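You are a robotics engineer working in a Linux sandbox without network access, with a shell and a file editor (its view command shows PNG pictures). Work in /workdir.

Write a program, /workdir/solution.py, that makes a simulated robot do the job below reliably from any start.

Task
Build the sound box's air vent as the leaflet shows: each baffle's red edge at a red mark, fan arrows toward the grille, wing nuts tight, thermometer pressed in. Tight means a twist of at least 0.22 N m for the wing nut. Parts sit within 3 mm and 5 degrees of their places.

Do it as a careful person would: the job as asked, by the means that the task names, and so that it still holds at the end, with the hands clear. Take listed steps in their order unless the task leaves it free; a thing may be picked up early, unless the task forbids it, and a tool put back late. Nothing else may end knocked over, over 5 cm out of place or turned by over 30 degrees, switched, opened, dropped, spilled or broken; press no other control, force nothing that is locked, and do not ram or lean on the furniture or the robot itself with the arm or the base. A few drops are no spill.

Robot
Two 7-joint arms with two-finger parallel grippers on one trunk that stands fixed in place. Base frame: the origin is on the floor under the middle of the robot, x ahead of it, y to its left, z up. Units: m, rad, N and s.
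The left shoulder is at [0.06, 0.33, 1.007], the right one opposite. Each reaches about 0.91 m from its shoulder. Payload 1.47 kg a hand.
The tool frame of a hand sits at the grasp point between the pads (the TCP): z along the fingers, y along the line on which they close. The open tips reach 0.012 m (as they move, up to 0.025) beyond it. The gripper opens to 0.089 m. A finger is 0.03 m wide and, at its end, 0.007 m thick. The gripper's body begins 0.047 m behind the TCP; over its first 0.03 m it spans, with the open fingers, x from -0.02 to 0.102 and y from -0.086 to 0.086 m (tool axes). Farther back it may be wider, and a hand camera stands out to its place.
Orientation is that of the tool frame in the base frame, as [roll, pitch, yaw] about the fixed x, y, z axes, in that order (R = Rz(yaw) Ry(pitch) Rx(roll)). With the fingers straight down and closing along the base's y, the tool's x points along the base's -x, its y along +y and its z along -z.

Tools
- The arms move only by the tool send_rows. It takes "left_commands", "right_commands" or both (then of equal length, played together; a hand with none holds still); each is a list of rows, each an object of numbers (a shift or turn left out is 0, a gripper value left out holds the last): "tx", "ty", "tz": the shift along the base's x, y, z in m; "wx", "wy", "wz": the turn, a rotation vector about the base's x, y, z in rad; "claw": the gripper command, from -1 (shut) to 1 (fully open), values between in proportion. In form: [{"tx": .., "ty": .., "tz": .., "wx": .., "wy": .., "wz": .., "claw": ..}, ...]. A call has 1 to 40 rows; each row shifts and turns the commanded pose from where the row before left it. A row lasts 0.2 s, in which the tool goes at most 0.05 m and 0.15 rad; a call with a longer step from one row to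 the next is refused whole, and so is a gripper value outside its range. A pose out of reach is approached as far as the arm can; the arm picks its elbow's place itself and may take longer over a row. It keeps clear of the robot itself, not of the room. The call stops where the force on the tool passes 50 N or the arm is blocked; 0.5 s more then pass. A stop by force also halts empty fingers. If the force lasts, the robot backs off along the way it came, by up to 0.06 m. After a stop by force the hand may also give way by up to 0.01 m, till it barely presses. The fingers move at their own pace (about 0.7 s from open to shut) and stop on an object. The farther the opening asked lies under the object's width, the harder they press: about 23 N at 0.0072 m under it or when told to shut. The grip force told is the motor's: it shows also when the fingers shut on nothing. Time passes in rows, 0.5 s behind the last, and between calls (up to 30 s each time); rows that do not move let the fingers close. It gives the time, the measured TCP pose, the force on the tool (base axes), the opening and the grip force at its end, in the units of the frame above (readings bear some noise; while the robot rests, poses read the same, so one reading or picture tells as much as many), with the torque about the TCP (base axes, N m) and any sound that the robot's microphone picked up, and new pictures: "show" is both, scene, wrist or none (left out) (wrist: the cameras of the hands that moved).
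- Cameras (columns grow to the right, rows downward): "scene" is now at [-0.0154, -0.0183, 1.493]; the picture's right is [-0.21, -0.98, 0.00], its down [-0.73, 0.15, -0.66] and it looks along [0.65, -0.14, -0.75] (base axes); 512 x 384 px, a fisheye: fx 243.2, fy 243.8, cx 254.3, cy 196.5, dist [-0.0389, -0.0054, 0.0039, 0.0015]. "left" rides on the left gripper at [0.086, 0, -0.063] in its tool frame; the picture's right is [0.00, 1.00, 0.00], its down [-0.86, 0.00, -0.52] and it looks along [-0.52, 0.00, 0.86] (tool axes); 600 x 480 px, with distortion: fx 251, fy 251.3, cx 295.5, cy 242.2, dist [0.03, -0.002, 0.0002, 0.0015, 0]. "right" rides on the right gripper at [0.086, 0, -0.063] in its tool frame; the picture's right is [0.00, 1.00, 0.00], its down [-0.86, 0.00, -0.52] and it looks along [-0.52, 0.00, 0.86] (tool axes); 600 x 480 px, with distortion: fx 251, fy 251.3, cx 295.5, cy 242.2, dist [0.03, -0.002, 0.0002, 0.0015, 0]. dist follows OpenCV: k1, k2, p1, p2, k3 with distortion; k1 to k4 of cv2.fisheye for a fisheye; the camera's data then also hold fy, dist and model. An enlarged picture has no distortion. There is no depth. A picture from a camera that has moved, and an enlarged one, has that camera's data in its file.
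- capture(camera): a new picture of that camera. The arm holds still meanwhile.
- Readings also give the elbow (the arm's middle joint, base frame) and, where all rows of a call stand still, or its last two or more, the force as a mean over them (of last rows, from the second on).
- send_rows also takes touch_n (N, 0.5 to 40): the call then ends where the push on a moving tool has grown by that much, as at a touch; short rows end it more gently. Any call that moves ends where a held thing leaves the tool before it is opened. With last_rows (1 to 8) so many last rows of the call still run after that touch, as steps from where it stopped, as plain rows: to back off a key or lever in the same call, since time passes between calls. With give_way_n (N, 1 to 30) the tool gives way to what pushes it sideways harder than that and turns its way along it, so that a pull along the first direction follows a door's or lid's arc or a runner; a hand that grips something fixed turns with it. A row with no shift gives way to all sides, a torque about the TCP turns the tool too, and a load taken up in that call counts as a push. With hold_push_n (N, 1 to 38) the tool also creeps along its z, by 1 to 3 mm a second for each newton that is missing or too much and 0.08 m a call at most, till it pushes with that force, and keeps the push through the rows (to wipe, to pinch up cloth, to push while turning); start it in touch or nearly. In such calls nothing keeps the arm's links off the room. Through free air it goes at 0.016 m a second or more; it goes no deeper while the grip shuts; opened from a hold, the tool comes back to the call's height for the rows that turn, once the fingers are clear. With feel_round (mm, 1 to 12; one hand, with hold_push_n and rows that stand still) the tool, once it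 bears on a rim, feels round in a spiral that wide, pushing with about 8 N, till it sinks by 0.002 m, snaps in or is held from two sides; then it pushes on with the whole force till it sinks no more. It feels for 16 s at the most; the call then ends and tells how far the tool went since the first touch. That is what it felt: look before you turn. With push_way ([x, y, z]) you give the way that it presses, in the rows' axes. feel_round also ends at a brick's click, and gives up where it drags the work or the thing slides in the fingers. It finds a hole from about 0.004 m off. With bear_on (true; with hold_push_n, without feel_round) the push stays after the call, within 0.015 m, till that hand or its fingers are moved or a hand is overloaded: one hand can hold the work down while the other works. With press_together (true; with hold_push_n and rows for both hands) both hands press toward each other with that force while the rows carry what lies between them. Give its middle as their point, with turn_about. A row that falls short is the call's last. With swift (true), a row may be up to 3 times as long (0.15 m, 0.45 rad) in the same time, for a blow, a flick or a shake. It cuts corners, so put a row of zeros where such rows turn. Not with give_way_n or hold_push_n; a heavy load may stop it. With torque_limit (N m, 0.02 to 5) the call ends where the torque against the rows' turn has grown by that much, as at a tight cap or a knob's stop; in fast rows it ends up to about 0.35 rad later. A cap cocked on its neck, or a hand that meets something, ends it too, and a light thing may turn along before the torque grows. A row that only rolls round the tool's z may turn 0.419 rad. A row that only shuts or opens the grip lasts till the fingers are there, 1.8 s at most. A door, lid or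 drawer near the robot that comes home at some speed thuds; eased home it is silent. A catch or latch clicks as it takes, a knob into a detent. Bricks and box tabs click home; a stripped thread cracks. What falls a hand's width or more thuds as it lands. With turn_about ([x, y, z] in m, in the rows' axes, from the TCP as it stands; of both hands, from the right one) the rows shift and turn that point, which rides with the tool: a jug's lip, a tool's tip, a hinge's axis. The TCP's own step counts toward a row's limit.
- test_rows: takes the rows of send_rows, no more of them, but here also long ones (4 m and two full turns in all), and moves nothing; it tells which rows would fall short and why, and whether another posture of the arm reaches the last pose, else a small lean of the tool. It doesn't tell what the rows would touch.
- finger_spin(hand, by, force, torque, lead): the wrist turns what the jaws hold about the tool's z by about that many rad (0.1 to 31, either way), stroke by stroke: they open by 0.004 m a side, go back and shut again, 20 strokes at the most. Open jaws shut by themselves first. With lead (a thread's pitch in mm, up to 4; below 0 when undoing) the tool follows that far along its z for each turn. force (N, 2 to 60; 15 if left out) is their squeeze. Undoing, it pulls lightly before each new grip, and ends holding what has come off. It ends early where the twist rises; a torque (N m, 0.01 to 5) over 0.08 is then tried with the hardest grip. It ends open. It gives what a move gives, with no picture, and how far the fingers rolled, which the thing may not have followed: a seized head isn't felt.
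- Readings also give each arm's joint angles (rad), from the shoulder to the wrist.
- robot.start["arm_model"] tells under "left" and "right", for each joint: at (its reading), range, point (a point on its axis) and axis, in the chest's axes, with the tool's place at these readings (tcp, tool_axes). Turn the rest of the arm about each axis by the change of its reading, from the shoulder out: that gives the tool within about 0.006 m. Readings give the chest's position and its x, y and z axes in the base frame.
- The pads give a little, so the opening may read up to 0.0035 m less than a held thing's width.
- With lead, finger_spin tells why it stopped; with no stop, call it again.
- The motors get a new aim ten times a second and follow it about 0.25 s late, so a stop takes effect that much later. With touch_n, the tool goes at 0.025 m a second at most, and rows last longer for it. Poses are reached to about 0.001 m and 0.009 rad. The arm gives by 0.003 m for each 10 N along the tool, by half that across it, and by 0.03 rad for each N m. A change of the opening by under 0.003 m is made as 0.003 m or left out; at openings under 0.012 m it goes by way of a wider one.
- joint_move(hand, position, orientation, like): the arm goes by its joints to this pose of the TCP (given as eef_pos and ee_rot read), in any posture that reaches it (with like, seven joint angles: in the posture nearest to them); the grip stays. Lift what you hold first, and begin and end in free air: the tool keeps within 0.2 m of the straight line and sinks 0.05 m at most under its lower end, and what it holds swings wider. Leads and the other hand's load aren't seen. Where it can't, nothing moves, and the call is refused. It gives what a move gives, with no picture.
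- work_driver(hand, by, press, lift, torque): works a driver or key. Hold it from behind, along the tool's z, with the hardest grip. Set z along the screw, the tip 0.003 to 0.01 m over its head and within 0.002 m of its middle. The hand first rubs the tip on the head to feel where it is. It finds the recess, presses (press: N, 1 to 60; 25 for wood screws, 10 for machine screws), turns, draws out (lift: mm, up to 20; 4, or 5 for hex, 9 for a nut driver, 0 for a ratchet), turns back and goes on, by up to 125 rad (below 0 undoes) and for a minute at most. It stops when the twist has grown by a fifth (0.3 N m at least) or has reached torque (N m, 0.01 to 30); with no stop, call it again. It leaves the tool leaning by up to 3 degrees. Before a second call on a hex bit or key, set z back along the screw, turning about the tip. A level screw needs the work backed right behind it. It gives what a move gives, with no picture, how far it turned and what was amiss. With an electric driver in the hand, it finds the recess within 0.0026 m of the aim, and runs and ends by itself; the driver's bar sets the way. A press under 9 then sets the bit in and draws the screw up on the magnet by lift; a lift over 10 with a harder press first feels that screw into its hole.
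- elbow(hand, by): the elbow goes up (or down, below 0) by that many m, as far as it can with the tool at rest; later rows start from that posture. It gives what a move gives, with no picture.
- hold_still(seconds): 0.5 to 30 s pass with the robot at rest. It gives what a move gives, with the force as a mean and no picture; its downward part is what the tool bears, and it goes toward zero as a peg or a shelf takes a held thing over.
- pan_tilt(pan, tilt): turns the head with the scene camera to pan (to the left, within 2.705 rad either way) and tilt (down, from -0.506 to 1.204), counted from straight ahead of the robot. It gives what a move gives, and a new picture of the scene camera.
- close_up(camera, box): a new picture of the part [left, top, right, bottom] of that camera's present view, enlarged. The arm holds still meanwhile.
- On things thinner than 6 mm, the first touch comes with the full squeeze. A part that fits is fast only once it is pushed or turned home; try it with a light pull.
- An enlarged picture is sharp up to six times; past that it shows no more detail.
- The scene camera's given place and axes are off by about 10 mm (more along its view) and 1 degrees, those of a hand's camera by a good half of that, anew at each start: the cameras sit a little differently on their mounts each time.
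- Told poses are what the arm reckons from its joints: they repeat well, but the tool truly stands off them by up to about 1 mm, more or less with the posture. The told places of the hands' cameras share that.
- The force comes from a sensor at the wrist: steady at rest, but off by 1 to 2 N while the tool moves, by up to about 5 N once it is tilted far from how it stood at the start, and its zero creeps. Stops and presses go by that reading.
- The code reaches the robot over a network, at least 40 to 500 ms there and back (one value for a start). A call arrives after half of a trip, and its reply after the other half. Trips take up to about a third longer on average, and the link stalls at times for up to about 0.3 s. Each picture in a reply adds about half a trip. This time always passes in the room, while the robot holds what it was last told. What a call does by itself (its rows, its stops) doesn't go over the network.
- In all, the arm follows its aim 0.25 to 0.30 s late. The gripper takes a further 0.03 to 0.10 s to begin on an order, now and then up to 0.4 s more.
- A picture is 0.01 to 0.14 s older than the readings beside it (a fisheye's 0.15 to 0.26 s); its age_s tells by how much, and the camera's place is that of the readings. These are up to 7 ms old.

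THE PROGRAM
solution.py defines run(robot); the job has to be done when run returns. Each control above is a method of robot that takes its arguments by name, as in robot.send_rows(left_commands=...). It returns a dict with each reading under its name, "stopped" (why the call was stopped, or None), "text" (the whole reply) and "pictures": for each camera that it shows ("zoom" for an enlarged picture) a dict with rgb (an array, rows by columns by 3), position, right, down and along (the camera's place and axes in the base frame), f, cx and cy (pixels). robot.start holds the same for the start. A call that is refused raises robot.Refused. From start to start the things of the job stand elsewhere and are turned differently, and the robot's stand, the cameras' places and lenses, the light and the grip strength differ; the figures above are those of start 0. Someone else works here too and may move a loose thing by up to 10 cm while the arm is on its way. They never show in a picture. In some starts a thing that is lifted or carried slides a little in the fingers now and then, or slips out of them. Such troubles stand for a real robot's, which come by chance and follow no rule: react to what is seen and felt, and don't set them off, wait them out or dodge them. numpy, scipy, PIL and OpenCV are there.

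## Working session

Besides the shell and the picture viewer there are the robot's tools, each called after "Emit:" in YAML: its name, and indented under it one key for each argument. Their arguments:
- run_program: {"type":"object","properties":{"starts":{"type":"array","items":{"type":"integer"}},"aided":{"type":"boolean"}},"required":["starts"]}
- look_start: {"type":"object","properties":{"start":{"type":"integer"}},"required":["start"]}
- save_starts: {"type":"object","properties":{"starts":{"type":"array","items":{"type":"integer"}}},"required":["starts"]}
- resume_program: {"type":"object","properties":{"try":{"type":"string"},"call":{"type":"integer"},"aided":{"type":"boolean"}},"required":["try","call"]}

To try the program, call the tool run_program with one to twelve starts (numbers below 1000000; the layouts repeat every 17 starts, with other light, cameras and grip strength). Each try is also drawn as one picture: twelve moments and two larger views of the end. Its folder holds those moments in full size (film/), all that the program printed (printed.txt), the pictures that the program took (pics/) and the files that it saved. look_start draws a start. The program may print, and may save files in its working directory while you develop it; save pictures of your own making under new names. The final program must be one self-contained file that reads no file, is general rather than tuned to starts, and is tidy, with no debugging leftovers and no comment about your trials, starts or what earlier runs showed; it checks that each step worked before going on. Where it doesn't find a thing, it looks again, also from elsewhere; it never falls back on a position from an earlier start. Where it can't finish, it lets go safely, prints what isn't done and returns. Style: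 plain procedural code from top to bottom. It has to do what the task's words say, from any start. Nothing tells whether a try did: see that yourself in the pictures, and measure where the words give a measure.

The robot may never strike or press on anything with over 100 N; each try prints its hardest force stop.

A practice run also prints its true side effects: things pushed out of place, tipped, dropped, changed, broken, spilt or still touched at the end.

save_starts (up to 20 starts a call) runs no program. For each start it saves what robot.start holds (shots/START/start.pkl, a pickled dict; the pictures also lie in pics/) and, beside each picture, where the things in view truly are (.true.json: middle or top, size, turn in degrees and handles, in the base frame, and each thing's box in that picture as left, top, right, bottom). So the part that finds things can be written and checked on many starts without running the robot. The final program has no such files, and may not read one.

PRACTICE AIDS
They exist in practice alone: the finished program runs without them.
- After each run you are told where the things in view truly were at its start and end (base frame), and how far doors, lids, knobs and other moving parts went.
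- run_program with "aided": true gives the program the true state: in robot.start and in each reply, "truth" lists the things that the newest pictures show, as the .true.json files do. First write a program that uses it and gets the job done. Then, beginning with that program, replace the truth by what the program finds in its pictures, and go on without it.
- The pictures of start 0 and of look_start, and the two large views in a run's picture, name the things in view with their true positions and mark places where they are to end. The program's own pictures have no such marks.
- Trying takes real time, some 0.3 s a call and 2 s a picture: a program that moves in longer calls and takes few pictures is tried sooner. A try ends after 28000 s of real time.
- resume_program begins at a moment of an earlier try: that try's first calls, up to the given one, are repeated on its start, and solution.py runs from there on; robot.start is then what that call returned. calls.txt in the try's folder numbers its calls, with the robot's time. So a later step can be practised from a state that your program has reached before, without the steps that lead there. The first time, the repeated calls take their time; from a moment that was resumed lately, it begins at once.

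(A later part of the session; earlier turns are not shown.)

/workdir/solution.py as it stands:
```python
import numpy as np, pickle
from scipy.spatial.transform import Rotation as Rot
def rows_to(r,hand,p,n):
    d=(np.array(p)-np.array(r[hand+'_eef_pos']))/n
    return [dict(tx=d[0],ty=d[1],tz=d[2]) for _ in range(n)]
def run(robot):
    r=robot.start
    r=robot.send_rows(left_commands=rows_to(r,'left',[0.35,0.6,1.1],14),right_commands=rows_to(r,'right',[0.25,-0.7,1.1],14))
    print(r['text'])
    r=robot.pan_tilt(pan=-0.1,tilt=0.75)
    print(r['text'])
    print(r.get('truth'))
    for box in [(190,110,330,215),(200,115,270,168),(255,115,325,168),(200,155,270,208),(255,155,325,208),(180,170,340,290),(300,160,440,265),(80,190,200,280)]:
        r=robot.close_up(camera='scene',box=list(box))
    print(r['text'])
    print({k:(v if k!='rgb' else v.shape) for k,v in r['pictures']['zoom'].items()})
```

```bash
cd /workdir; ls runs/003_start1 runs/003_start1/pics; cat runs/003_start1/calls.txt; head -c 1500 runs/003_start1/printed.txt; cat > tools/mont.py <<'E'
import sys,cv2,numpy as np
# usage: mont.py out cols size files...
out,cols,size=sys.argv[1],int(sys.argv[2]),int(sys.argv[3])
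ims=[]
for f in sys.argv[4:]:
    im=cv2.imread(f); s=size/max(im.shape[:2]); im=cv2.resize(im,None,fx=s,fy=s,interpolation=cv2.INTER_CUBIC if s>1 else cv2.INTER_AREA)
    cv2.putText(im,f.split('/')[-1][:-4],(3,14),0,0.5,(0,255,255),1)
    ims.append(im)
H=max(i.shape[0] for i in ims);W=max(i.shape[1] for i in ims)
rows=(len(ims)+cols-1)//cols
M=np.zeros((rows*H,cols*W,3),np.uint8)
for k,i in enumerate(ims): M[k//cols*H:k//cols*H+i.shape[0],k%cols*W:k%cols*W+i.shape[1]]=i
cv2.imwrite(out,M)
E
python3 tools/mont.py pics/m.png 3 512 runs/003_start1/pics/00[1-9]*.png
```

```text
runs/003_start1:
calls.txt
film
film.png
pics
printed.txt
solution.py

runs/003_start1/pics:
000_left.json
000_left.png
000_right.json
000_right.png
000_scene.json
000_scene.png
002_scene.json
002_scene.png
003_zoom.json
003_zoom.png
004_zoom.json
004_zoom.png
005_zoom.json
005_zoom.png
006_zoom.json
006_zoom.png
007_zoom.json
007_zoom.png
008_zoom.json
008_zoom.png
009_zoom.json
009_zoom.png
010_zoom.json
010_zoom.png
1 3.5 s send_rows
2 4.8 s pan_tilt
3 5.0 s close_up
4 5.1 s close_up
5 5.3 s close_up
6 5.5 s close_up
7 5.7 s close_up
8 5.9 s close_up
9 6.1 s close_up
10 6.2 s close_up
time: 3.5
left_eef_pos: [0.3493, 0.5994, 1.0997]
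left_ee_rot: [-3.14, 0.0, 3.141]
left_contact_force: [0.3, -0.4, 0.4]
left_wrist_torque: [0.06, 0.04, 0.0]
left_grip_width: 0.0888
left_grasp_force: 0.1
left_joint angles: [1.072, -1.124, -0.916, 1.85, -0.899, 1.991, -3.06]
left_elbow: [-0.023, 0.57, 1.1629]
right_eef_pos: [0.2546, -0.6862, 1.0992]
right_ee_rot: [3.137, 0.005, -3.14]
right_contact_force: [0.4, 0.2, -0.2]
right_wrist_torque: [-0.03, 0.04, 0.0]
right_grip_width: 0.0888
right_grasp_force: 0.0
right_joint angles: [1.443, -1.663, -0.415, 1.735, -1.414, 2.717, -3.061]
right_elbow: [0.0431, -0.6261, 1.0281]
right hand out of reach, approached as far as the arm can: row 14 (row 14: the arm would meet the robot's body; short by 0.015 m and 0.0 rad)
left joints allow a turn about the tool's z of: [0.175, -6.283]
right joints allow a turn about the tool's z of: [6.283, 0.0]
chest position: [0.0, -0.0004, 1.007]
chest axes: [[1.0, 0.0, -0.0001], [0.0, 1.0, 0.0002], [0.0001, -0.0002, 1.0]]
head pan, tilt: [-0.26, 0.979]
time: 4.8
left_eef_pos: [0.3493, 0.5993, 1.0997]
left_ee_rot: [3.14, 0.0, -3.141]
left_contact_force: [0.0, -0.1, 0.0]
left_wrist_torque: [0.01, 0.0, 0.0]
left_grip_width: 0.0888
left_grasp_force: 0.0
left_joint angles: [1.07, -1.121, -0.916, 1.852, -0.899, 1.99, -3.06]
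left_elbow: [-0.0231, 0.569, 1.1629]
right_eef_pos: [0.2546, -0.6859, 1.0999]
right_ee_rot: [-3.14, 0.0, -3.14]
right_contact_force: [-0.1, -0.2, -0.4]
right_wrist_torque: [0.03, -0.02, 0.0]
```

View /workdir/pics/m.png

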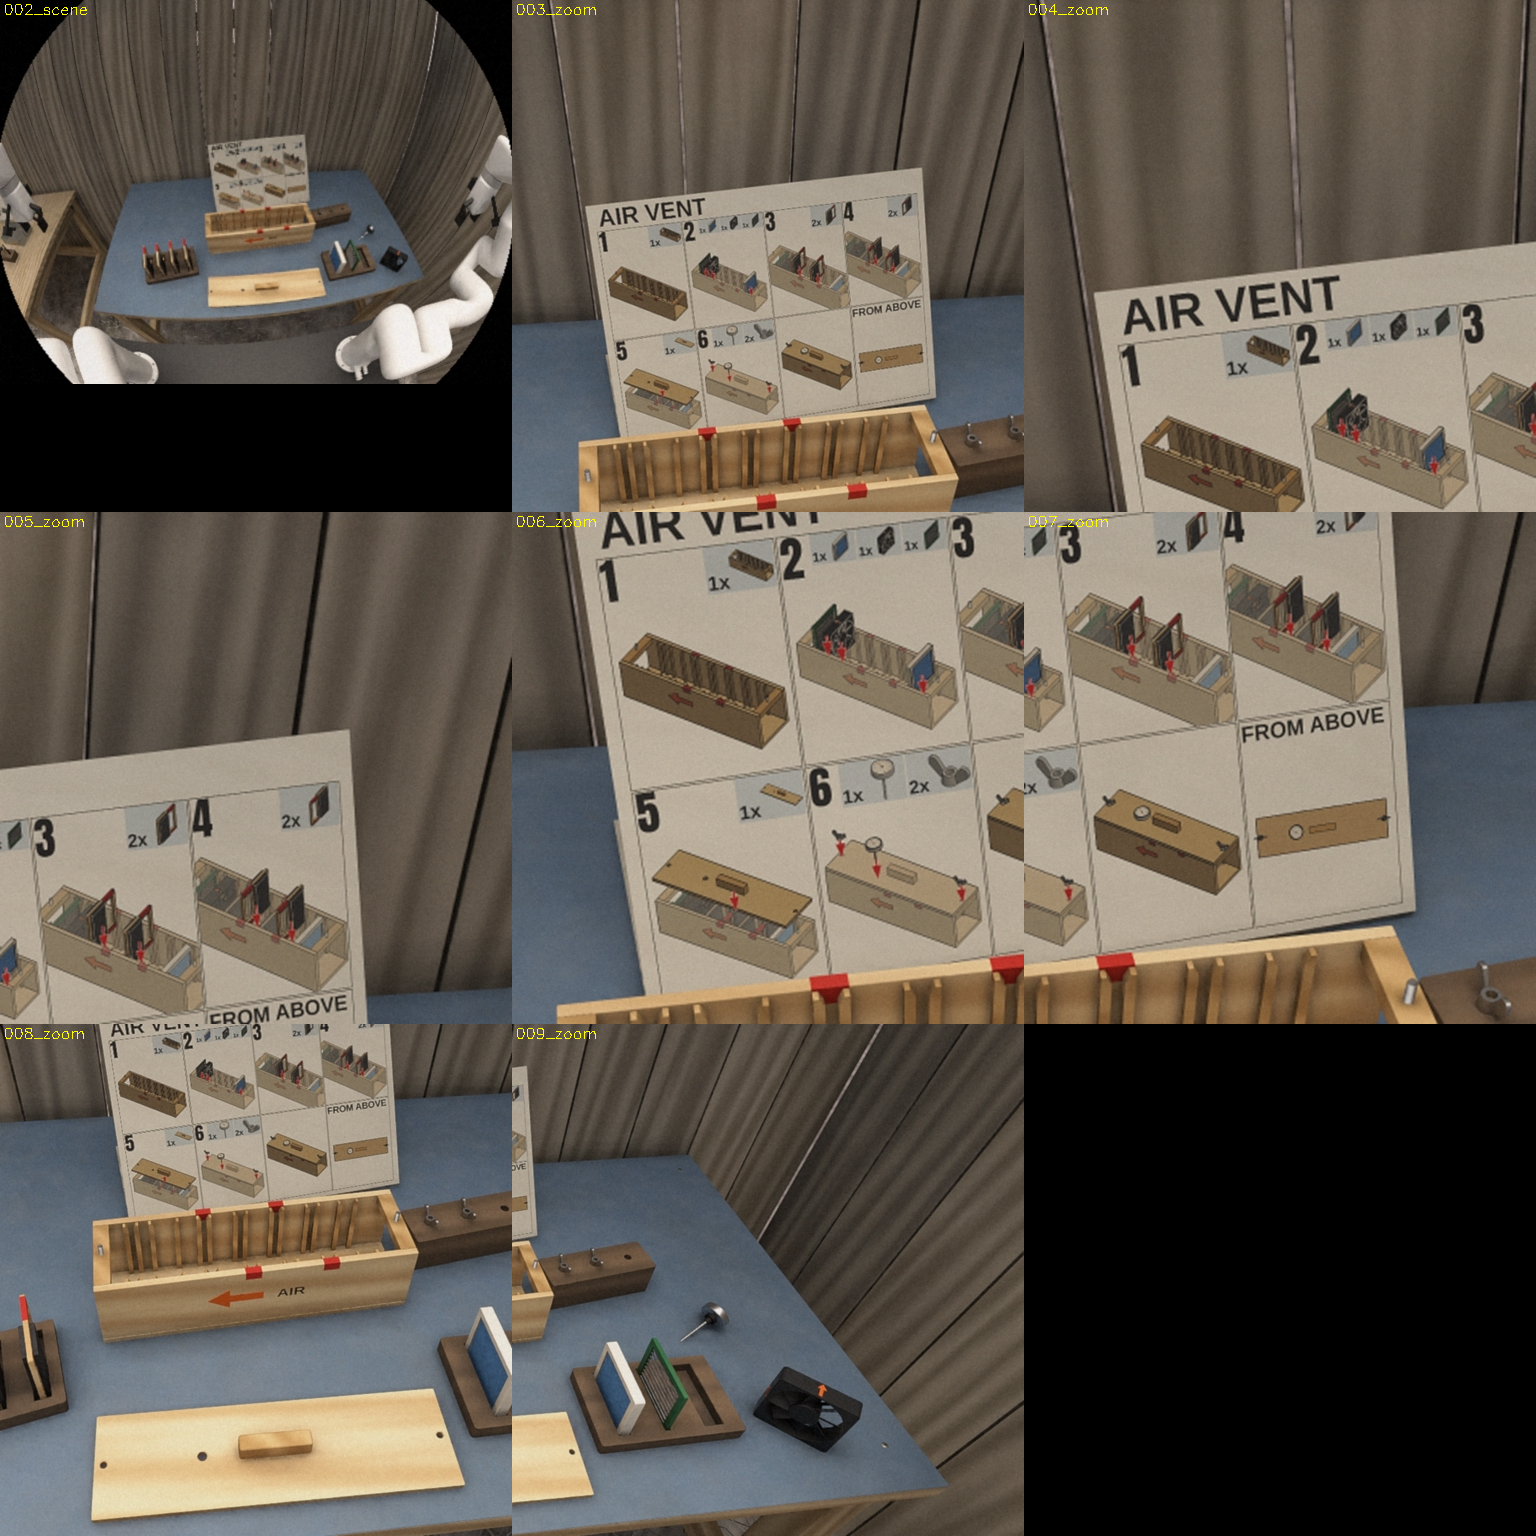

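```bash
cd /workdir; cat > tools/kin0.py <<'E'
import pickle,numpy as np
from scipy.spatial.transform import Rotation as Rot
np.set_printoptions(precision=4,suppress=True,linewidth=160)
for s in (0,1,5):
  d=pickle.load(open(f'shots/{s}/start.pkl','rb'))
  for h in ('left','right'):
    m=d['arm_model'][h]
    P=np.array(m['point']);A=np.array(m['axis']);q0=np.array(m['at'])
    tcp=np.array(m['tcp']);T=np.array(m['tool_axes']).T
    R=np.eye(3);t=np.zeros(3);out=[]
    for i in range(7):
        out.append((R@P[i]+t,R@A[i]))
        Ri=Rot.from_rotvec(A[i]/np.linalg.norm(A[i])*(-q0[i])).as_matrix()
        t=R@(P[i]-Ri@P[i])+t;R=R@Ri
    print(s,h)
    for o in out: print(*o)
    print(R@tcp+t);print((R@T).T.ravel())
E
python3 tools/kin0.py | head -44
```

```text
0 left
[0.06 0.33 0.  ] [ 0.  0. -1.]
[0.06 0.33 0.  ] [0. 1. 0.]
[0.06  0.33  0.293] [ 0.0001 -0.     -1.    ]
[0.1124 0.33   0.293 ] [0.     1.     0.0001]
[0.035  0.33   0.6355] [ 0.      0.0001 -1.    ]
[0.035  0.33   0.6355] [0.0001 1.     0.0001]
[-0.0411  0.33    0.7325] [-0.      0.0001 -1.    ]
[-0.041   0.3301  0.8823]
[-1.      0.0002  0.     -0.0002 -1.     -0.0001  0.     -0.0001  1.    ]
0 right
[ 0.06 -0.33  0.  ] [0. 0. 1.]
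[ 0.06 -0.33  0.  ] [0.0001 1.     0.    ]
[ 0.06   -0.3299  0.293 ] [ 0. -0.  1.]
[ 0.1125 -0.33    0.293 ] [0.0001 1.     0.0001]
[ 0.0351 -0.33    0.6356] [ 0.     -0.0001  1.    ]
[ 0.0351 -0.33    0.6356] [0.0002 1.     0.0001]
[-0.041  -0.33    0.7325] [ 0. -0.  1.]
[-0.041  -0.3299  0.8823]
[-1.      0.0003  0.     -0.0003 -1.     -0.      0.     -0.      1.    ]
1 left
[0.06 0.33 0.  ] [ 0.  0. -1.]
[0.06 0.33 0.  ] [-0.0001  1.      0.    ]
[0.06  0.33  0.293] [-0.0001 -0.     -1.    ]
[0.1125 0.33   0.293 ] [-0.0001  1.      0.    ]
[0.035  0.3299 0.6355] [ 0.      0.0001 -1.    ]
[0.035  0.3299 0.6355] [-0.0002  1.      0.0001]
[-0.041   0.3299  0.7325] [-0.      0.0001 -1.    ]
[-0.041   0.3299  0.8823]
[-1.     -0.0001  0.      0.0001 -1.     -0.0001  0.     -0.0001  1.    ]
1 right
[ 0.06 -0.33  0.  ] [0. 0. 1.]
[ 0.06 -0.33  0.  ] [-0.  1.  0.]
[ 0.06  -0.33   0.293] [0. 0. 1.]
[ 0.1126 -0.33    0.293 ] [0.     0.9999 0.    ]
[ 0.0351 -0.33    0.6354] [0.0001 0.     1.    ]
[ 0.0351 -0.33    0.6354] [0. 1. 0.]
[-0.0409 -0.33    0.7323] [0. 0. 1.]
[-0.0409 -0.3299  0.8821]
[-1.      0.0001  0.     -0.0001 -1.      0.      0.      0.      1.    ]
5 left
[0.06 0.33 0.  ] [ 0.  0. -1.]
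[0.06 0.33 0.  ] [0. 1. 0.]
[0.06  0.33  0.293] [ 0.     -0.     -1.0001]
```

```bash
cd /workdir; mkdir -p dev; cat > dev/x_base.py <<'E'
import numpy as np, pickle, cv2, time
from scipy.spatial.transform import Rotation as Rot
np.set_printoptions(precision=4,suppress=True,linewidth=160)
S={}
LOG=[]
def unit(v): v=np.asarray(v,float); return v/np.linalg.norm(v)
def mk(R,p):
    T=np.eye(4);T[:3,:3]=R;T[:3,3]=p;return T
inv=np.linalg.inv
def call(name,**kw):
    r=getattr(S['robot'],name)(**kw)
    if 'left_eef_pos' in r: S['r']=r
    if r.get('truth'): S['truth']=r['truth']
    return r
def tool(h,r=None):
    r=r or S['r'];return mk(Rot.from_euler('xyz',r[h+'_ee_rot']).as_matrix(),r[h+'_eef_pos'])
def camT(p): return mk(np.array([p['right'],p['down'],p['along']]).T,p['position'])
def init(robot):
    S['robot']=robot;S['r']=robot.start;S['truth']=robot.start.get('truth')
    S['X']=mk(np.array([[0,1,0],[-0.856,0,-0.517],[-0.517,0,0.856]]).T,[0.086,0,-0.063])
def rows(A,B,v=0.04,w=0.13,n=None):
    d=B[:3,3]-A[:3,3];rv=Rot.from_matrix(B[:3,:3]@A[:3,:3].T).as_rotvec()
    n=n or int(max(1,np.ceil(np.linalg.norm(d)/v),np.ceil(np.linalg.norm(rv)/w)))
    return [dict(zip(('tx','ty','tz','wx','wy','wz'),map(float,np.r_[d,rv]/n))) for _ in range(n)]
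def extra(r): return [l for l in r['text'].split('\n') if not l.startswith(('left_','right_','chest','head pan'))]
def go(h,B,v=0.04,w=0.13,**kw):
    R=rows(tool(h),B,v,w)
    for i in range(0,len(R),40):
        r=call('send_rows',**{h+'_commands':R[i:i+40]},**kw)
        if r['stopped']: break
    E=inv(B)@tool(h)
    print('go',h,B[:3,3],'err',E[:3,3],Rot.from_matrix(E[:3,:3]).as_rotvec(),r[h+'_contact_force'],r[h+'_wrist_torque'],r[h+'_grip_width'],r['stopped'],extra(r))
    return r
def claw(h,c,n=1):
    r=call('send_rows',**{h+'_commands':[dict(claw=c)]*n})
    print('claw',c,r[h+'_grip_width'],r[h+'_grasp_force'],r[h+'_contact_force'],r[h+'_wrist_torque'],extra(r));return r
def jm(h,B,like=None):
    kw={} if like is None else dict(like=like)
    try:
        r=call('joint_move',hand=h,position=B[:3,3].tolist(),orientation=Rot.from_matrix(B[:3,:3]).as_euler('xyz').tolist(),**kw)
    except S['robot'].Refused as e:
        print('REFUSED',e);return None
    E=inv(B)@tool(h)
    print('jm',h,B[:3,3],'err',E[:3,3],Rot.from_matrix(E[:3,:3]).as_rotvec(),r[h+'_joint angles'],extra(r))
    return r
def down(p,yaw,tilt=0):
    # yaw: direction of the tool's x (camera side); tilt>0 turns the fingers toward the camera side
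    return mk(Rot.from_euler('z',yaw,degrees=True).as_matrix()@np.diag([1.,-1,-1])@Rot.from_euler('y',tilt,degrees=True).as_matrix(),p)
def viewpose(target,yaw,tilt,dist,up=0.0):
    T=down([0,0,0],yaw,tilt);C=T@S['X']
    T[:3,3]=np.array(target)-C[:3,3]-unit(C[:3,2]-up*C[:3,1])*dist
    return T
def snap(h,box=None,tag=''):
    r=call('close_up',camera=h,box=[int(b) for b in box]) if box is not None else call('capture',camera=h)
    p=r['pictures']['zoom' if box is not None else h]
    LOG.append(dict(p,cam=h,tag=tag,box=box,tool=None if h=='scene' else tool(h),truth=r.get('truth'),width=None if h=='scene' else S['r'][h+'_grip_width']))
    return p
def zoom_at(h,P,half,tag=''):
    C=tool(h)@S['X'];x=inv(C)@np.r_[P,1];u=295.5+251*x[0]/x[2];v=242+251*x[1]/x[2]
    u=np.clip(u,half,599-half);v=np.clip(v,half,479-half)
    return snap(h,[u-half,v-half,u+half,v+half],tag)
def thing(n,k=0): return [t for t in S['truth0'] if t['name']==n][k]
def done(): pickle.dump(LOG,open('log.pkl','wb'))
E
cat > dev/x1.py <<'E'
def run(robot):
    init(robot);S['truth0']=S['truth']
    D=np.array(thing('plywood duct')['centre'])
    h='right'
    t0=time.time()
    p=snap(h,[0,0,600,480]);print({k:(v if k!='rgb' else v.shape) for k,v in p.items()},time.time()-t0)
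    go('left',down([0.4,0.4,1.05],180))
    for tg,yaw,tilt,dist in [(D+[0,-0.1,0.05],180,40,0.25),(D+[0,0.1,0.05],180,40,0.25),(D+[0,0.1,0.03],-90,45,0.25),(D+[0,-0.1,0.03],-90,20,0.25)]:
        if jm(h,viewpose(tg,yaw,tilt,dist,0.2)):
            snap(h,[0,0,600,480]);zoom_at(h,tg,110)
    for n,yaws in [('wing nut holder',(180,-90)),('dial thermometer',(-150,-60)),('fan',(-134,-44)),('green grille',(-90,0)),('duct lid',(-90,))]:
        tg=np.array(thing(n)['centre'])
        for yaw in yaws:
            if jm(h,viewpose(tg,yaw,0,0.27,0.2)):
                zoom_at(h,tg,75 if n!='duct lid' else 150)
    h='left'
    tg=np.array(thing('baffle holder')['centre'])+[0,0,0.04]
    for yaw,tilt in ((190,40),(100,0),(20,0)):
        if jm(h,viewpose(tg,yaw,tilt,0.27,0.2)):
            zoom_at(h,tg,110)
    done()
E
cat dev/x_base.py dev/x1.py > solution.py
```

```text
(no output)
```

Emit:
run_program:
  starts: [1]
  aided: true

```text
start 1: the program ran to its end; ended at 41 s after 32 calls; force stops 0; side effects: none; picture: runs/004_start1/film.png
truly, at the start (base frame, m): plywood duct middle [0.581, -0.095, 0.79], turned -87.0 degrees; green grille middle [0.408, -0.412, 0.781], turned -89.0 degrees; fan middle [0.357, -0.592, 0.776], turned 136.0 degrees; baffle board middle [0.447, 0.319, 0.781], turned -78.0 degrees; baffle board middle [0.458, 0.271, 0.781], turned -78.0 degrees; baffle board middle [0.468, 0.222, 0.781], turned -78.0 degrees; baffle board middle [0.479, 0.173, 0.781], turned -78.0 degrees; dust filter middle [0.407, -0.352, 0.781], turned -89.0 degrees; duct lid middle [0.352, -0.094, 0.746], turned -91.0 degrees; wing nut middle [0.624, -0.345, 0.799], turned 8.0 degrees; wing nut middle [0.631, -0.399, 0.799], turned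 8.0 degrees; dial thermometer middle [0.525, -0.541, 0.742], turned 26.0 degrees; baffle holder middle [0.463, 0.246, 0.741], turned -78.0 degrees; fan holder middle [0.408, -0.417, 0.741], turned -89.0 degrees; wing nut holder middle [0.632, -0.404, 0.762], turned -82.0 degrees
truly, at the end (base frame, m): plywood duct middle [0.581, -0.095, 0.79], turned -87.0 degrees; baffle board middle [0.447, 0.319, 0.781], turned -78.0 degrees; baffle board middle [0.458, 0.271, 0.781], turned -78.0 degrees; baffle board middle [0.468, 0.222, 0.781], turned -78.0 degrees; baffle board middle [0.479, 0.173, 0.781], turned -78.0 degrees; duct lid middle [0.352, -0.094, 0.746], turned -91.0 degrees; baffle holder middle [0.463, 0.246, 0.741], turned -78.0 degrees; fan holder middle [0.408, -0.417, 0.741], turned -89.0 degrees; wing nut holder middle [0.632, -0.404, 0.762], turned -82.0 degrees
'along': array([ 0.5188, -0.0017, -0.8549]), 'f': 256.8, 'cx': 297.1, 'cy': 241.5, 'age_s': 0.035, 'rgb': (479, 600, 3)} 0.9466695785522461
go left [0.4  0.4  1.05] err [ 0.0005 -0.0003 -0.0003] [0.0016 0.     0.0026] [0.0, -0.4, 0.1] [0.06, -0.01, 0.01] 0.0888 None ['time: 2.3', "left joints allow a turn about the tool's z of: [1.047, -6.283]"]
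REFUSED it found no way there; nothing moved
REFUSED it found no way there; nothing moved
REFUSED it found no way there; nothing moved
jm right [ 0.581  -0.135   0.9814] err [-0.0003  0.0001  0.0001] [0.0008 0.0019 0.0021] [1.251, 0.667, -1.089, 1.457, 0.243, 1.431, 1.768] ['time: 8.2']
jm right [ 0.6264 -0.404   0.953 ] err [ 0.0001 -0.0012 -0.0005] [ 0.0006  0.002  -0.0016] [0.771, 0.714, -1.243, 1.583, 0.688, 1.349, 2.583] ['time: 10.4']
jm right [ 0.632  -0.4096  0.953 ] err [ 0.0002  0.0001 -0.0001] [-0.0016  0.002   0.0022] [-0.063, 0.375, -0.091, 1.593, 0.033, 1.176, 1.412] ['time: 12.7']
jm right [ 0.5202 -0.5438  0.933 ] err [-0.0012 -0.     -0.0002] [-0.0006 -0.002  -0.002 ] [-0.129, 0.166, -0.321, 1.948, 0.063, 1.037, 2.138] ['time: 15.4']
jm right [ 0.5278 -0.5458  0.933 ] err [-0.0001  0.0003  0.0002] [-0.0016 -0.002   0.0018] [-0.773, 0.194, 0.365, 1.916, -0.08, 1.047, 0.674] ['time: 18.8']
jm right [ 0.3531 -0.596   0.967 ] err [-0.0003  0.0004 -0.0003] [0.0056 0.     0.0053] [-1.48, -0.326, 0.682, 2.297, 0.229, 1.107, 1.415] ['time: 20.7']
jm right [ 0.361  -0.5959  0.967 ] err [-0.     -0.0005  0.0004] [ 0.0016  0.002  -0.0019] [-0.305, -0.243, -0.389, 2.279, -0.101, 1.089, 0.127] ['time: 23.2']
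jm right [ 0.408  -0.4176  0.972 ] err [-0.0003  0.0005  0.0001] [ 0.0016  0.002  -0.0018] [-0.616, -0.405, 0.333, 2.402, 0.141, 1.126, 1.201] ['time: 25.4']
jm right [ 0.4136 -0.412   0.972 ] err [-0.0003  0.0003 -0.0002] [ 0.0036 -0.     -0.003 ] [0.384, -0.431, -0.548, 2.382, -0.237, 1.145, -0.024] ['time: 27.8']
jm right [ 0.352  -0.0996  0.937 ] err [0.0003 0.     0.0001] [0.0016 0.002  0.0032] [-0.433, -0.565, 0.991, 2.405, 0.517, 1.126, 1.813] ['time: 30.9']
jm left [0.5797 0.2666 0.9309] err [-0.0002  0.0002 -0.0003] [-0.0003 -0.0001 -0.0016] [-0.234, 1.038, 0.73, 0.749, -0.304, 2.14, -2.646] ['time: 33.7']
jm left [0.462  0.2515 0.972 ] err [0.     0.0002 0.0001] [0.0016 0.003  0.0003] [-1.391, -0.967, 1.185, 2.164, 0.866, 1.51, 1.23] ['time: 39.1']
jm left [0.4682 0.2479 0.972 ] err [0.0003 0.0004 0.0002] [ 0.0004 -0.004   0.0001] [-0.508, -0.223, 0.661, 2.211, 0.154, 1.115, 0.422] ['time: 41.2']
```

```bash
cd /workdir; d=$(ls -d runs/* | tail -1); ls $d $d/pics; cat $d/printed.txt
```

```text
runs/004_start1:
calls.txt
film
film.png
log.pkl
pics
printed.txt
solution.py

runs/004_start1/pics:
000_left.json
000_left.png
000_right.json
000_right.png
000_scene.json
000_scene.png
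001_zoom.json
001_zoom.png
008_zoom.json
008_zoom.png
009_zoom.json
009_zoom.png
011_zoom.json
011_zoom.png
013_zoom.json
013_zoom.png
016_zoom.json
016_zoom.png
018_zoom.json
018_zoom.png
021_zoom.json
021_zoom.png
023_zoom.json
023_zoom.png
025_zoom.json
025_zoom.png
028_zoom.json
028_zoom.png
030_zoom.json
030_zoom.png
033_zoom.json
033_zoom.png
036_zoom.json
036_zoom.png
038_zoom.json
038_zoom.png
{'position': array([ 0.3464, -0.167 ,  1.1379]), 'right': array([ 0.0025,  1.    , -0.0005]), 'down': array([ 0.8549, -0.0019,  0.5187]), 'along': array([ 0.5188, -0.0017, -0.8549]), 'f': 256.8, 'cx': 297.1, 'cy': 241.5, 'age_s': 0.035, 'rgb': (479, 600, 3)} 0.9466695785522461
go left [0.4  0.4  1.05] err [ 0.0005 -0.0003 -0.0003] [0.0016 0.     0.0026] [0.0, -0.4, 0.1] [0.06, -0.01, 0.01] 0.0888 None ['time: 2.3', "left joints allow a turn about the tool's z of: [1.047, -6.283]"]
REFUSED it found no way there; nothing moved
REFUSED it found no way there; nothing moved
REFUSED it found no way there; nothing moved
jm right [ 0.581  -0.135   0.9814] err [-0.0003  0.0001  0.0001] [0.0008 0.0019 0.0021] [1.251, 0.667, -1.089, 1.457, 0.243, 1.431, 1.768] ['time: 8.2']
jm right [ 0.6264 -0.404   0.953 ] err [ 0.0001 -0.0012 -0.0005] [ 0.0006  0.002  -0.0016] [0.771, 0.714, -1.243, 1.583, 0.688, 1.349, 2.583] ['time: 10.4']
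jm right [ 0.632  -0.4096  0.953 ] err [ 0.0002  0.0001 -0.0001] [-0.0016  0.002   0.0022] [-0.063, 0.375, -0.091, 1.593, 0.033, 1.176, 1.412] ['time: 12.7']
jm right [ 0.5202 -0.5438  0.933 ] err [-0.0012 -0.     -0.0002] [-0.0006 -0.002  -0.002 ] [-0.129, 0.166, -0.321, 1.948, 0.063, 1.037, 2.138] ['time: 15.4']
jm right [ 0.5278 -0.5458  0.933 ] err [-0.0001  0.0003  0.0002] [-0.0016 -0.002   0.0018] [-0.773, 0.194, 0.365, 1.916, -0.08, 1.047, 0.674] ['time: 18.8']
jm right [ 0.3531 -0.596   0.967 ] err [-0.0003  0.0004 -0.0003] [0.0056 0.     0.0053] [-1.48, -0.326, 0.682, 2.297, 0.229, 1.107, 1.415] ['time: 20.7']
jm right [ 0.361  -0.5959  0.967 ] err [-0.     -0.0005  0.0004] [ 0.0016  0.002  -0.0019] [-0.305, -0.243, -0.389, 2.279, -0.101, 1.089, 0.127] ['time: 23.2']
jm right [ 0.408  -0.4176  0.972 ] err [-0.0003  0.0005  0.0001] [ 0.0016  0.002  -0.0018] [-0.616, -0.405, 0.333, 2.402, 0.141, 1.126, 1.201] ['time: 25.4']
jm right [ 0.4136 -0.412   0.972 ] err [-0.0003  0.0003 -0.0002] [ 0.0036 -0.     -0.003 ] [0.384, -0.431, -0.548, 2.382, -0.237, 1.145, -0.024] ['time: 27.8']
jm right [ 0.352  -0.0996  0.937 ] err [0.0003 0.     0.0001] [0.0016 0.002  0.0032] [-0.433, -0.565, 0.991, 2.405, 0.517, 1.126, 1.813] ['time: 30.9']
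jm left [0.5797 0.2666 0.9309] err [-0.0002  0.0002 -0.0003] [-0.0003 -0.0001 -0.0016] [-0.234, 1.038, 0.73, 0.749, -0.304, 2.14, -2.646] ['time: 33.7']
jm left [0.462  0.2515 0.972 ] err [0.     0.0002 0.0001] [0.0016 0.003  0.0003] [-1.391, -0.967, 1.185, 2.164, 0.866, 1.51, 1.23] ['time: 39.1']
jm left [0.4682 0.2479 0.972 ] err [0.0003 0.0004 0.0002] [ 0.0004 -0.004   0.0001] [-0.508, -0.223, 0.661, 2.211, 0.154, 1.115, 0.422] ['time: 41.2']
```

```bash
cd /workdir; d=runs/004_start1/pics; python3 tools/mont.py pics/m.png 3 600 $d/008*.png $d/009*.png $d/011*.png $d/013*.png $d/016*.png $d/018*.png; python3 tools/mont.py pics/m2.png 4 480 $d/02*.png $d/03*.png
```

```text
(no output)
```

View /workdir/pics/m.png

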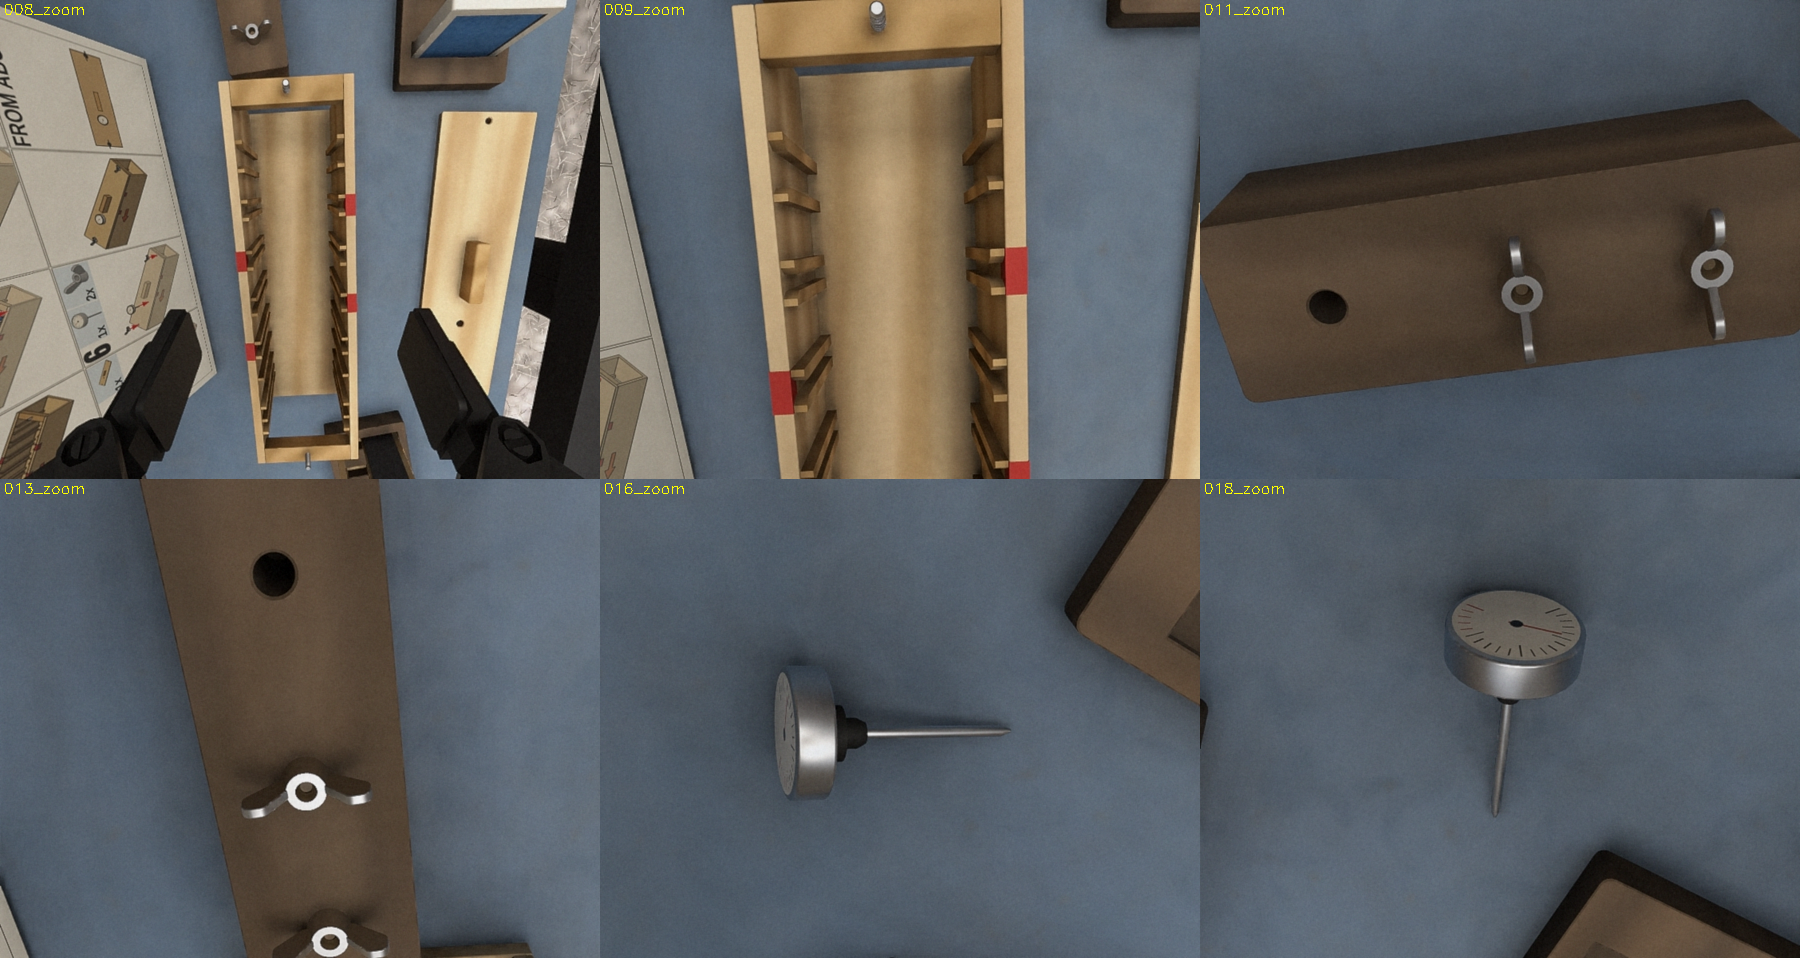

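View /workdir/pics/m2.png

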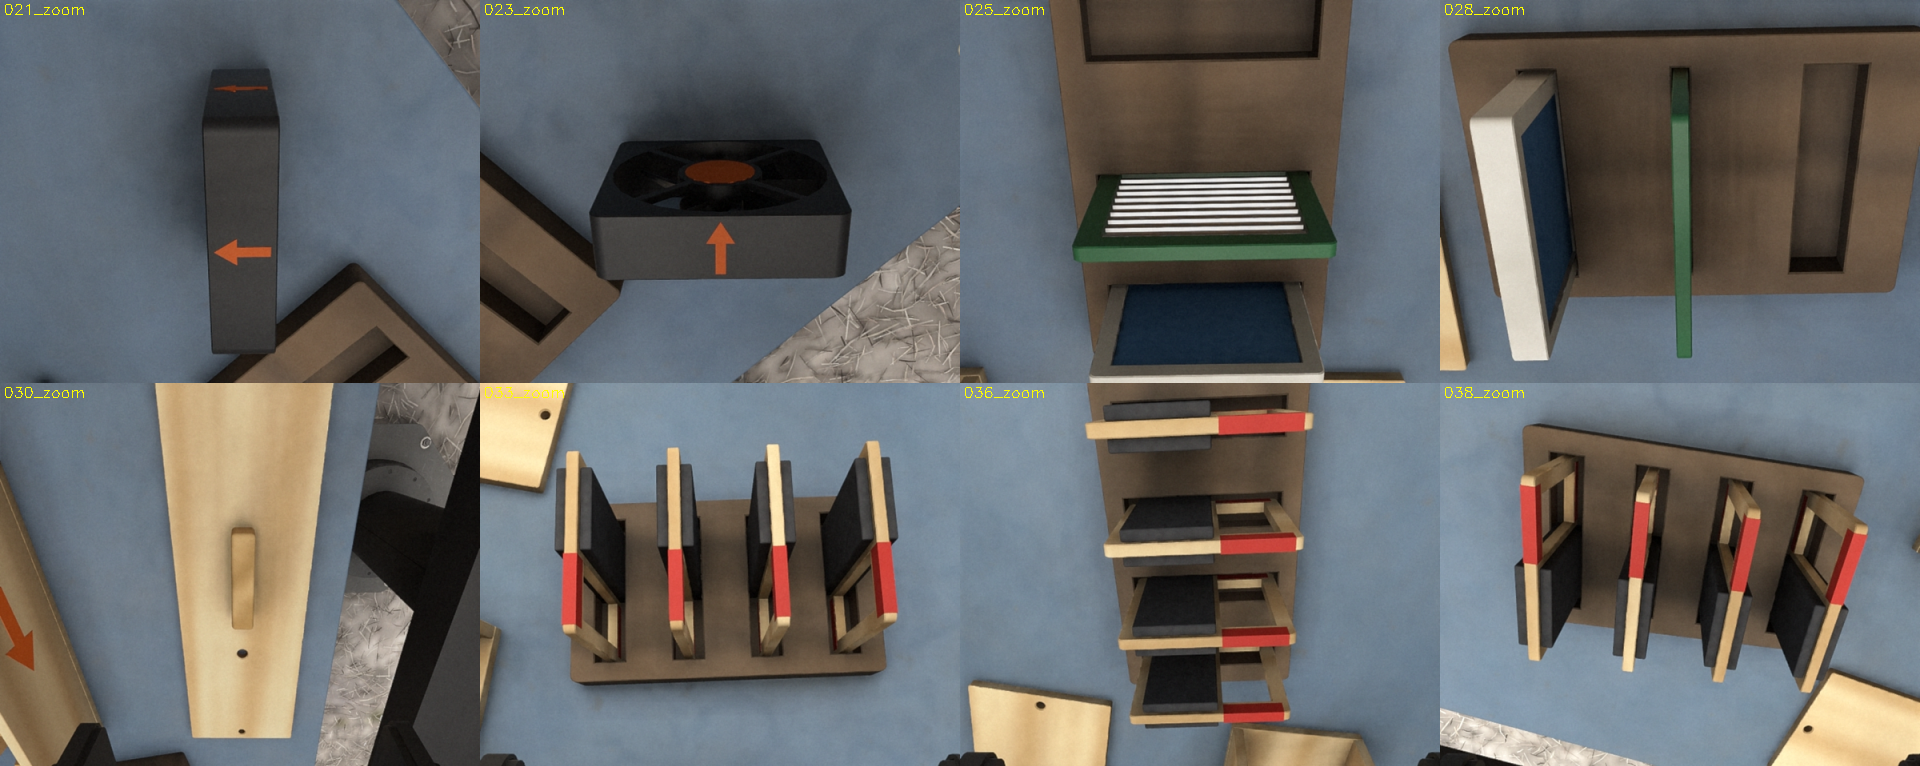

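```bash
cd /workdir; cat > dev/x2.py <<'E'
def run(robot):
    init(robot);S['truth0']=S['truth']
    D=np.array(thing('plywood duct')['centre']);L=np.array(thing('duct lid')['centre'])
    h='right'
    go('left',down([0.4,0.45,1.05],180))
    def v(tg,yaw,tilt,dist,half,tag,up=0.2):
        T=viewpose(tg,yaw,tilt,dist,up)
        Tu=T.copy();Tu[2,3]=max(T[2,3],0.98)
        if jm(h,Tu):
            if T[2,3]<0.98: go(h,T)
            call('hold_still',seconds=0.5)
            zoom_at(h,tg,half,tag)
            if T[2,3]<0.98: go(h,Tu)
    go(h,down([0.5,-0.25,1.05],180))
    for dy in (-0.14,-0.05,0.05,0.14):
        v(D+[0,dy,0.05],-87,25,0.25,70,'ducttop',0.1)
    for dy in (-0.12,0,0.12):
        v(D+[0.04,dy,0.03],183,-15,0.25,80,'ductside')
    v(D+[0,-0.1,0.04],93,0,0.3,100,'duct')
    v(D+[0,-0.1,0.04],30,10,0.3,100,'duct')
    v(D+[0,-0.18,0.04],-87,-25,0.25,70,'ductend')
    for dy in (-0.14,0.02,0.14):
        v(L+[0,dy,0],-91,25,0.28,70,'lidtop',0.1)
    v(L+[0,0,0],0,-5,0.3,60,'lidside')
    N=np.array(thing('wing nut')['centre'])
    v(N,-82,-35,0.22,40,'nut');v(N,-82,20,0.22,40,'nut');v(N,-150,-15,0.22,40,'nut')
    Th=np.array(thing('dial thermometer')['centre'])
    v(Th,-154,20,0.25,50,'th');v(Th,-64,-10,0.25,50,'th');v(Th,26,-25,0.25,50,'th')
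    G=np.array(thing('green grille')['centre'])
    v(G,-89,-20,0.28,70,'grille');v(G+[0,0.06,0],91,-20,0.28,70,'filter');v(G,1,20,0.3,100,'grille')
    jm(h,down([0.45,-0.2,1.05],-90))
    h='left'
    B=np.array([0.479,0.173,0.781])
    v(B,-78,-20,0.26,70,'baffle');v(B,12,20,0.28,70,'baffle');v(np.array([0.447,0.319,0.781]),102,-35,0.24,70,'baffle')
    v(np.array([0.463,0.246,0.76]),60,10,0.32,110,'baffle')
    v(D+[0,0.1,0.04],93,0,0.3,100,'duct');v(D+[0,0.1,0.04],170,-10,0.3,100,'duct');v(D+[0,0.1,0.04],30,0,0.3,100,'duct')
    jm(h,down([0.45,0.3,1.05],90))
    tg=np.array([0.45,-0.2,1.13])
    v(tg,90,-59,0.4,130,'grip',0)
    jm('right',down([0.45,-0.2,1.05],0));zoom_at(h,tg,130,'grip');zoom_at(h,tg-[0,0,0.05],50,'grip')
    jm('right',down([0.45,-0.2,1.05],-90));zoom_at(h,tg-[0,0,0.05],60,'grip')
    for c in (0,-0.5,-1):
        claw('right',c);zoom_at(h,tg-[0,0,0.05],60,'grip');snap('right',[0,0,600,480],'self')
    done()
E
cat dev/x_base.py dev/x2.py > solution.py; python3 -c "
import pickle
for s in range(6):
    d=pickle.load(open(f'shots/{s}/start.pkl','rb'))
    for c,p in d['pictures'].items(): print(s,c,p['f'],p['fy'],p['cx'],p['cy'],p['dist'],p['rgb'].shape,p['along'],p['position']-d.get(c+'_eef_pos',0))
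"
```

```text
0 scene 243.2 243.8 254.3 196.5 [-0.0389 -0.0054  0.0039  0.0015] (384, 512, 3) [ 0.6498 -0.137  -0.7476] [-0.0154 -0.0183  1.493 ]
0 right 251.0 251.3 295.5 242.2 [ 0.03   -0.002   0.0002  0.0015  0.    ] (480, 600, 3) [ 0.5171 -0.0009 -0.8559] [-8.72e-02  1.00e-04  6.30e-02]
0 left 251.0 251.3 295.5 242.2 [ 0.03   -0.002   0.0002  0.0015  0.    ] (480, 600, 3) [ 5.169e-01 -6.000e-04 -8.560e-01] [-0.0866 -0.0011  0.063 ]
1 scene 243.2 243.8 254.3 196.5 [-0.0389 -0.0054  0.0039  0.0015] (384, 512, 3) [ 0.5397 -0.1433 -0.8296] [-0.0252 -0.0204  1.4818]
1 right 251.0 251.3 295.5 242.2 [ 0.03   -0.002   0.0002  0.0015  0.    ] (480, 600, 3) [ 0.5187 -0.0013 -0.855 ] [-0.0852 -0.0002  0.0626]
1 left 251.0 251.3 295.5 242.2 [ 0.03   -0.002   0.0002  0.0015  0.    ] (480, 600, 3) [ 5.182e-01 -4.000e-04 -8.552e-01] [-0.0856  0.0013  0.0629]
2 scene 243.2 243.8 254.3 196.5 [-0.0389 -0.0054  0.0039  0.0015] (384, 512, 3) [ 0.6031  0.0575 -0.7956] [-0.0189  0.008   1.4865]
2 right 251.0 251.3 295.5 242.2 [ 0.03   -0.002   0.0002  0.0015  0.    ] (480, 600, 3) [ 0.5176 -0.0017 -0.8557] [-0.0866  0.0004  0.0621]
2 left 251.0 251.3 295.5 242.2 [ 0.03   -0.002   0.0002  0.0015  0.    ] (480, 600, 3) [ 0.5169 -0.0016 -0.8561] [-0.0875 -0.0006  0.0629]
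3 scene 243.2 243.8 254.3 196.5 [-0.0389 -0.0054  0.0039  0.0015] (384, 512, 3) [ 0.7792 -0.22   -0.5869] [-0.006  -0.0271  1.5136]
3 right 251.0 251.3 295.5 242.2 [ 0.03   -0.002   0.0002  0.0015  0.    ] (480, 600, 3) [ 0.5192 -0.0011 -0.8547] [-0.0872  0.001   0.0627]
3 left 251.0 251.3 295.5 242.2 [ 0.03   -0.002   0.0002  0.0015  0.    ] (480, 600, 3) [ 5.174e-01  2.000e-04 -8.557e-01] [-0.0875 -0.0003  0.0628]
4 scene 243.2 243.8 254.3 196.5 [-0.0389 -0.0054  0.0039  0.0015] (384, 512, 3) [ 0.8184 -0.236  -0.524 ] [-0.0034 -0.0284  1.5212]
4 right 251.0 251.3 295.5 242.2 [ 0.03   -0.002   0.0002  0.0015  0.    ] (480, 600, 3) [ 5.176e-01  1.000e-04 -8.557e-01] [-0.087   0.0005  0.0628]
4 left 251.0 251.3 295.5 242.2 [ 0.03   -0.002   0.0002  0.0015  0.    ] (480, 600, 3) [ 5.175e-01 -8.000e-04 -8.557e-01] [-0.0875  0.0002  0.0626]
5 scene 243.2 243.8 254.3 196.5 [-0.0389 -0.0054  0.0039  0.0015] (384, 512, 3) [ 0.6664  0.022  -0.7452] [-0.0133  0.0029  1.4934]
5 right 251.0 251.3 295.5 242.2 [ 0.03   -0.002   0.0002  0.0015  0.    ] (480, 600, 3) [ 5.177e-01 -2.000e-04 -8.555e-01] [-0.0852  0.0005  0.0628]
5 left 251.0 251.3 295.5 242.2 [ 0.03   -0.002   0.0002  0.0015  0.    ] (480, 600, 3) [ 5.190e-01 -5.000e-04 -8.548e-01] [-0.0865  0.0014  0.0629]
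```

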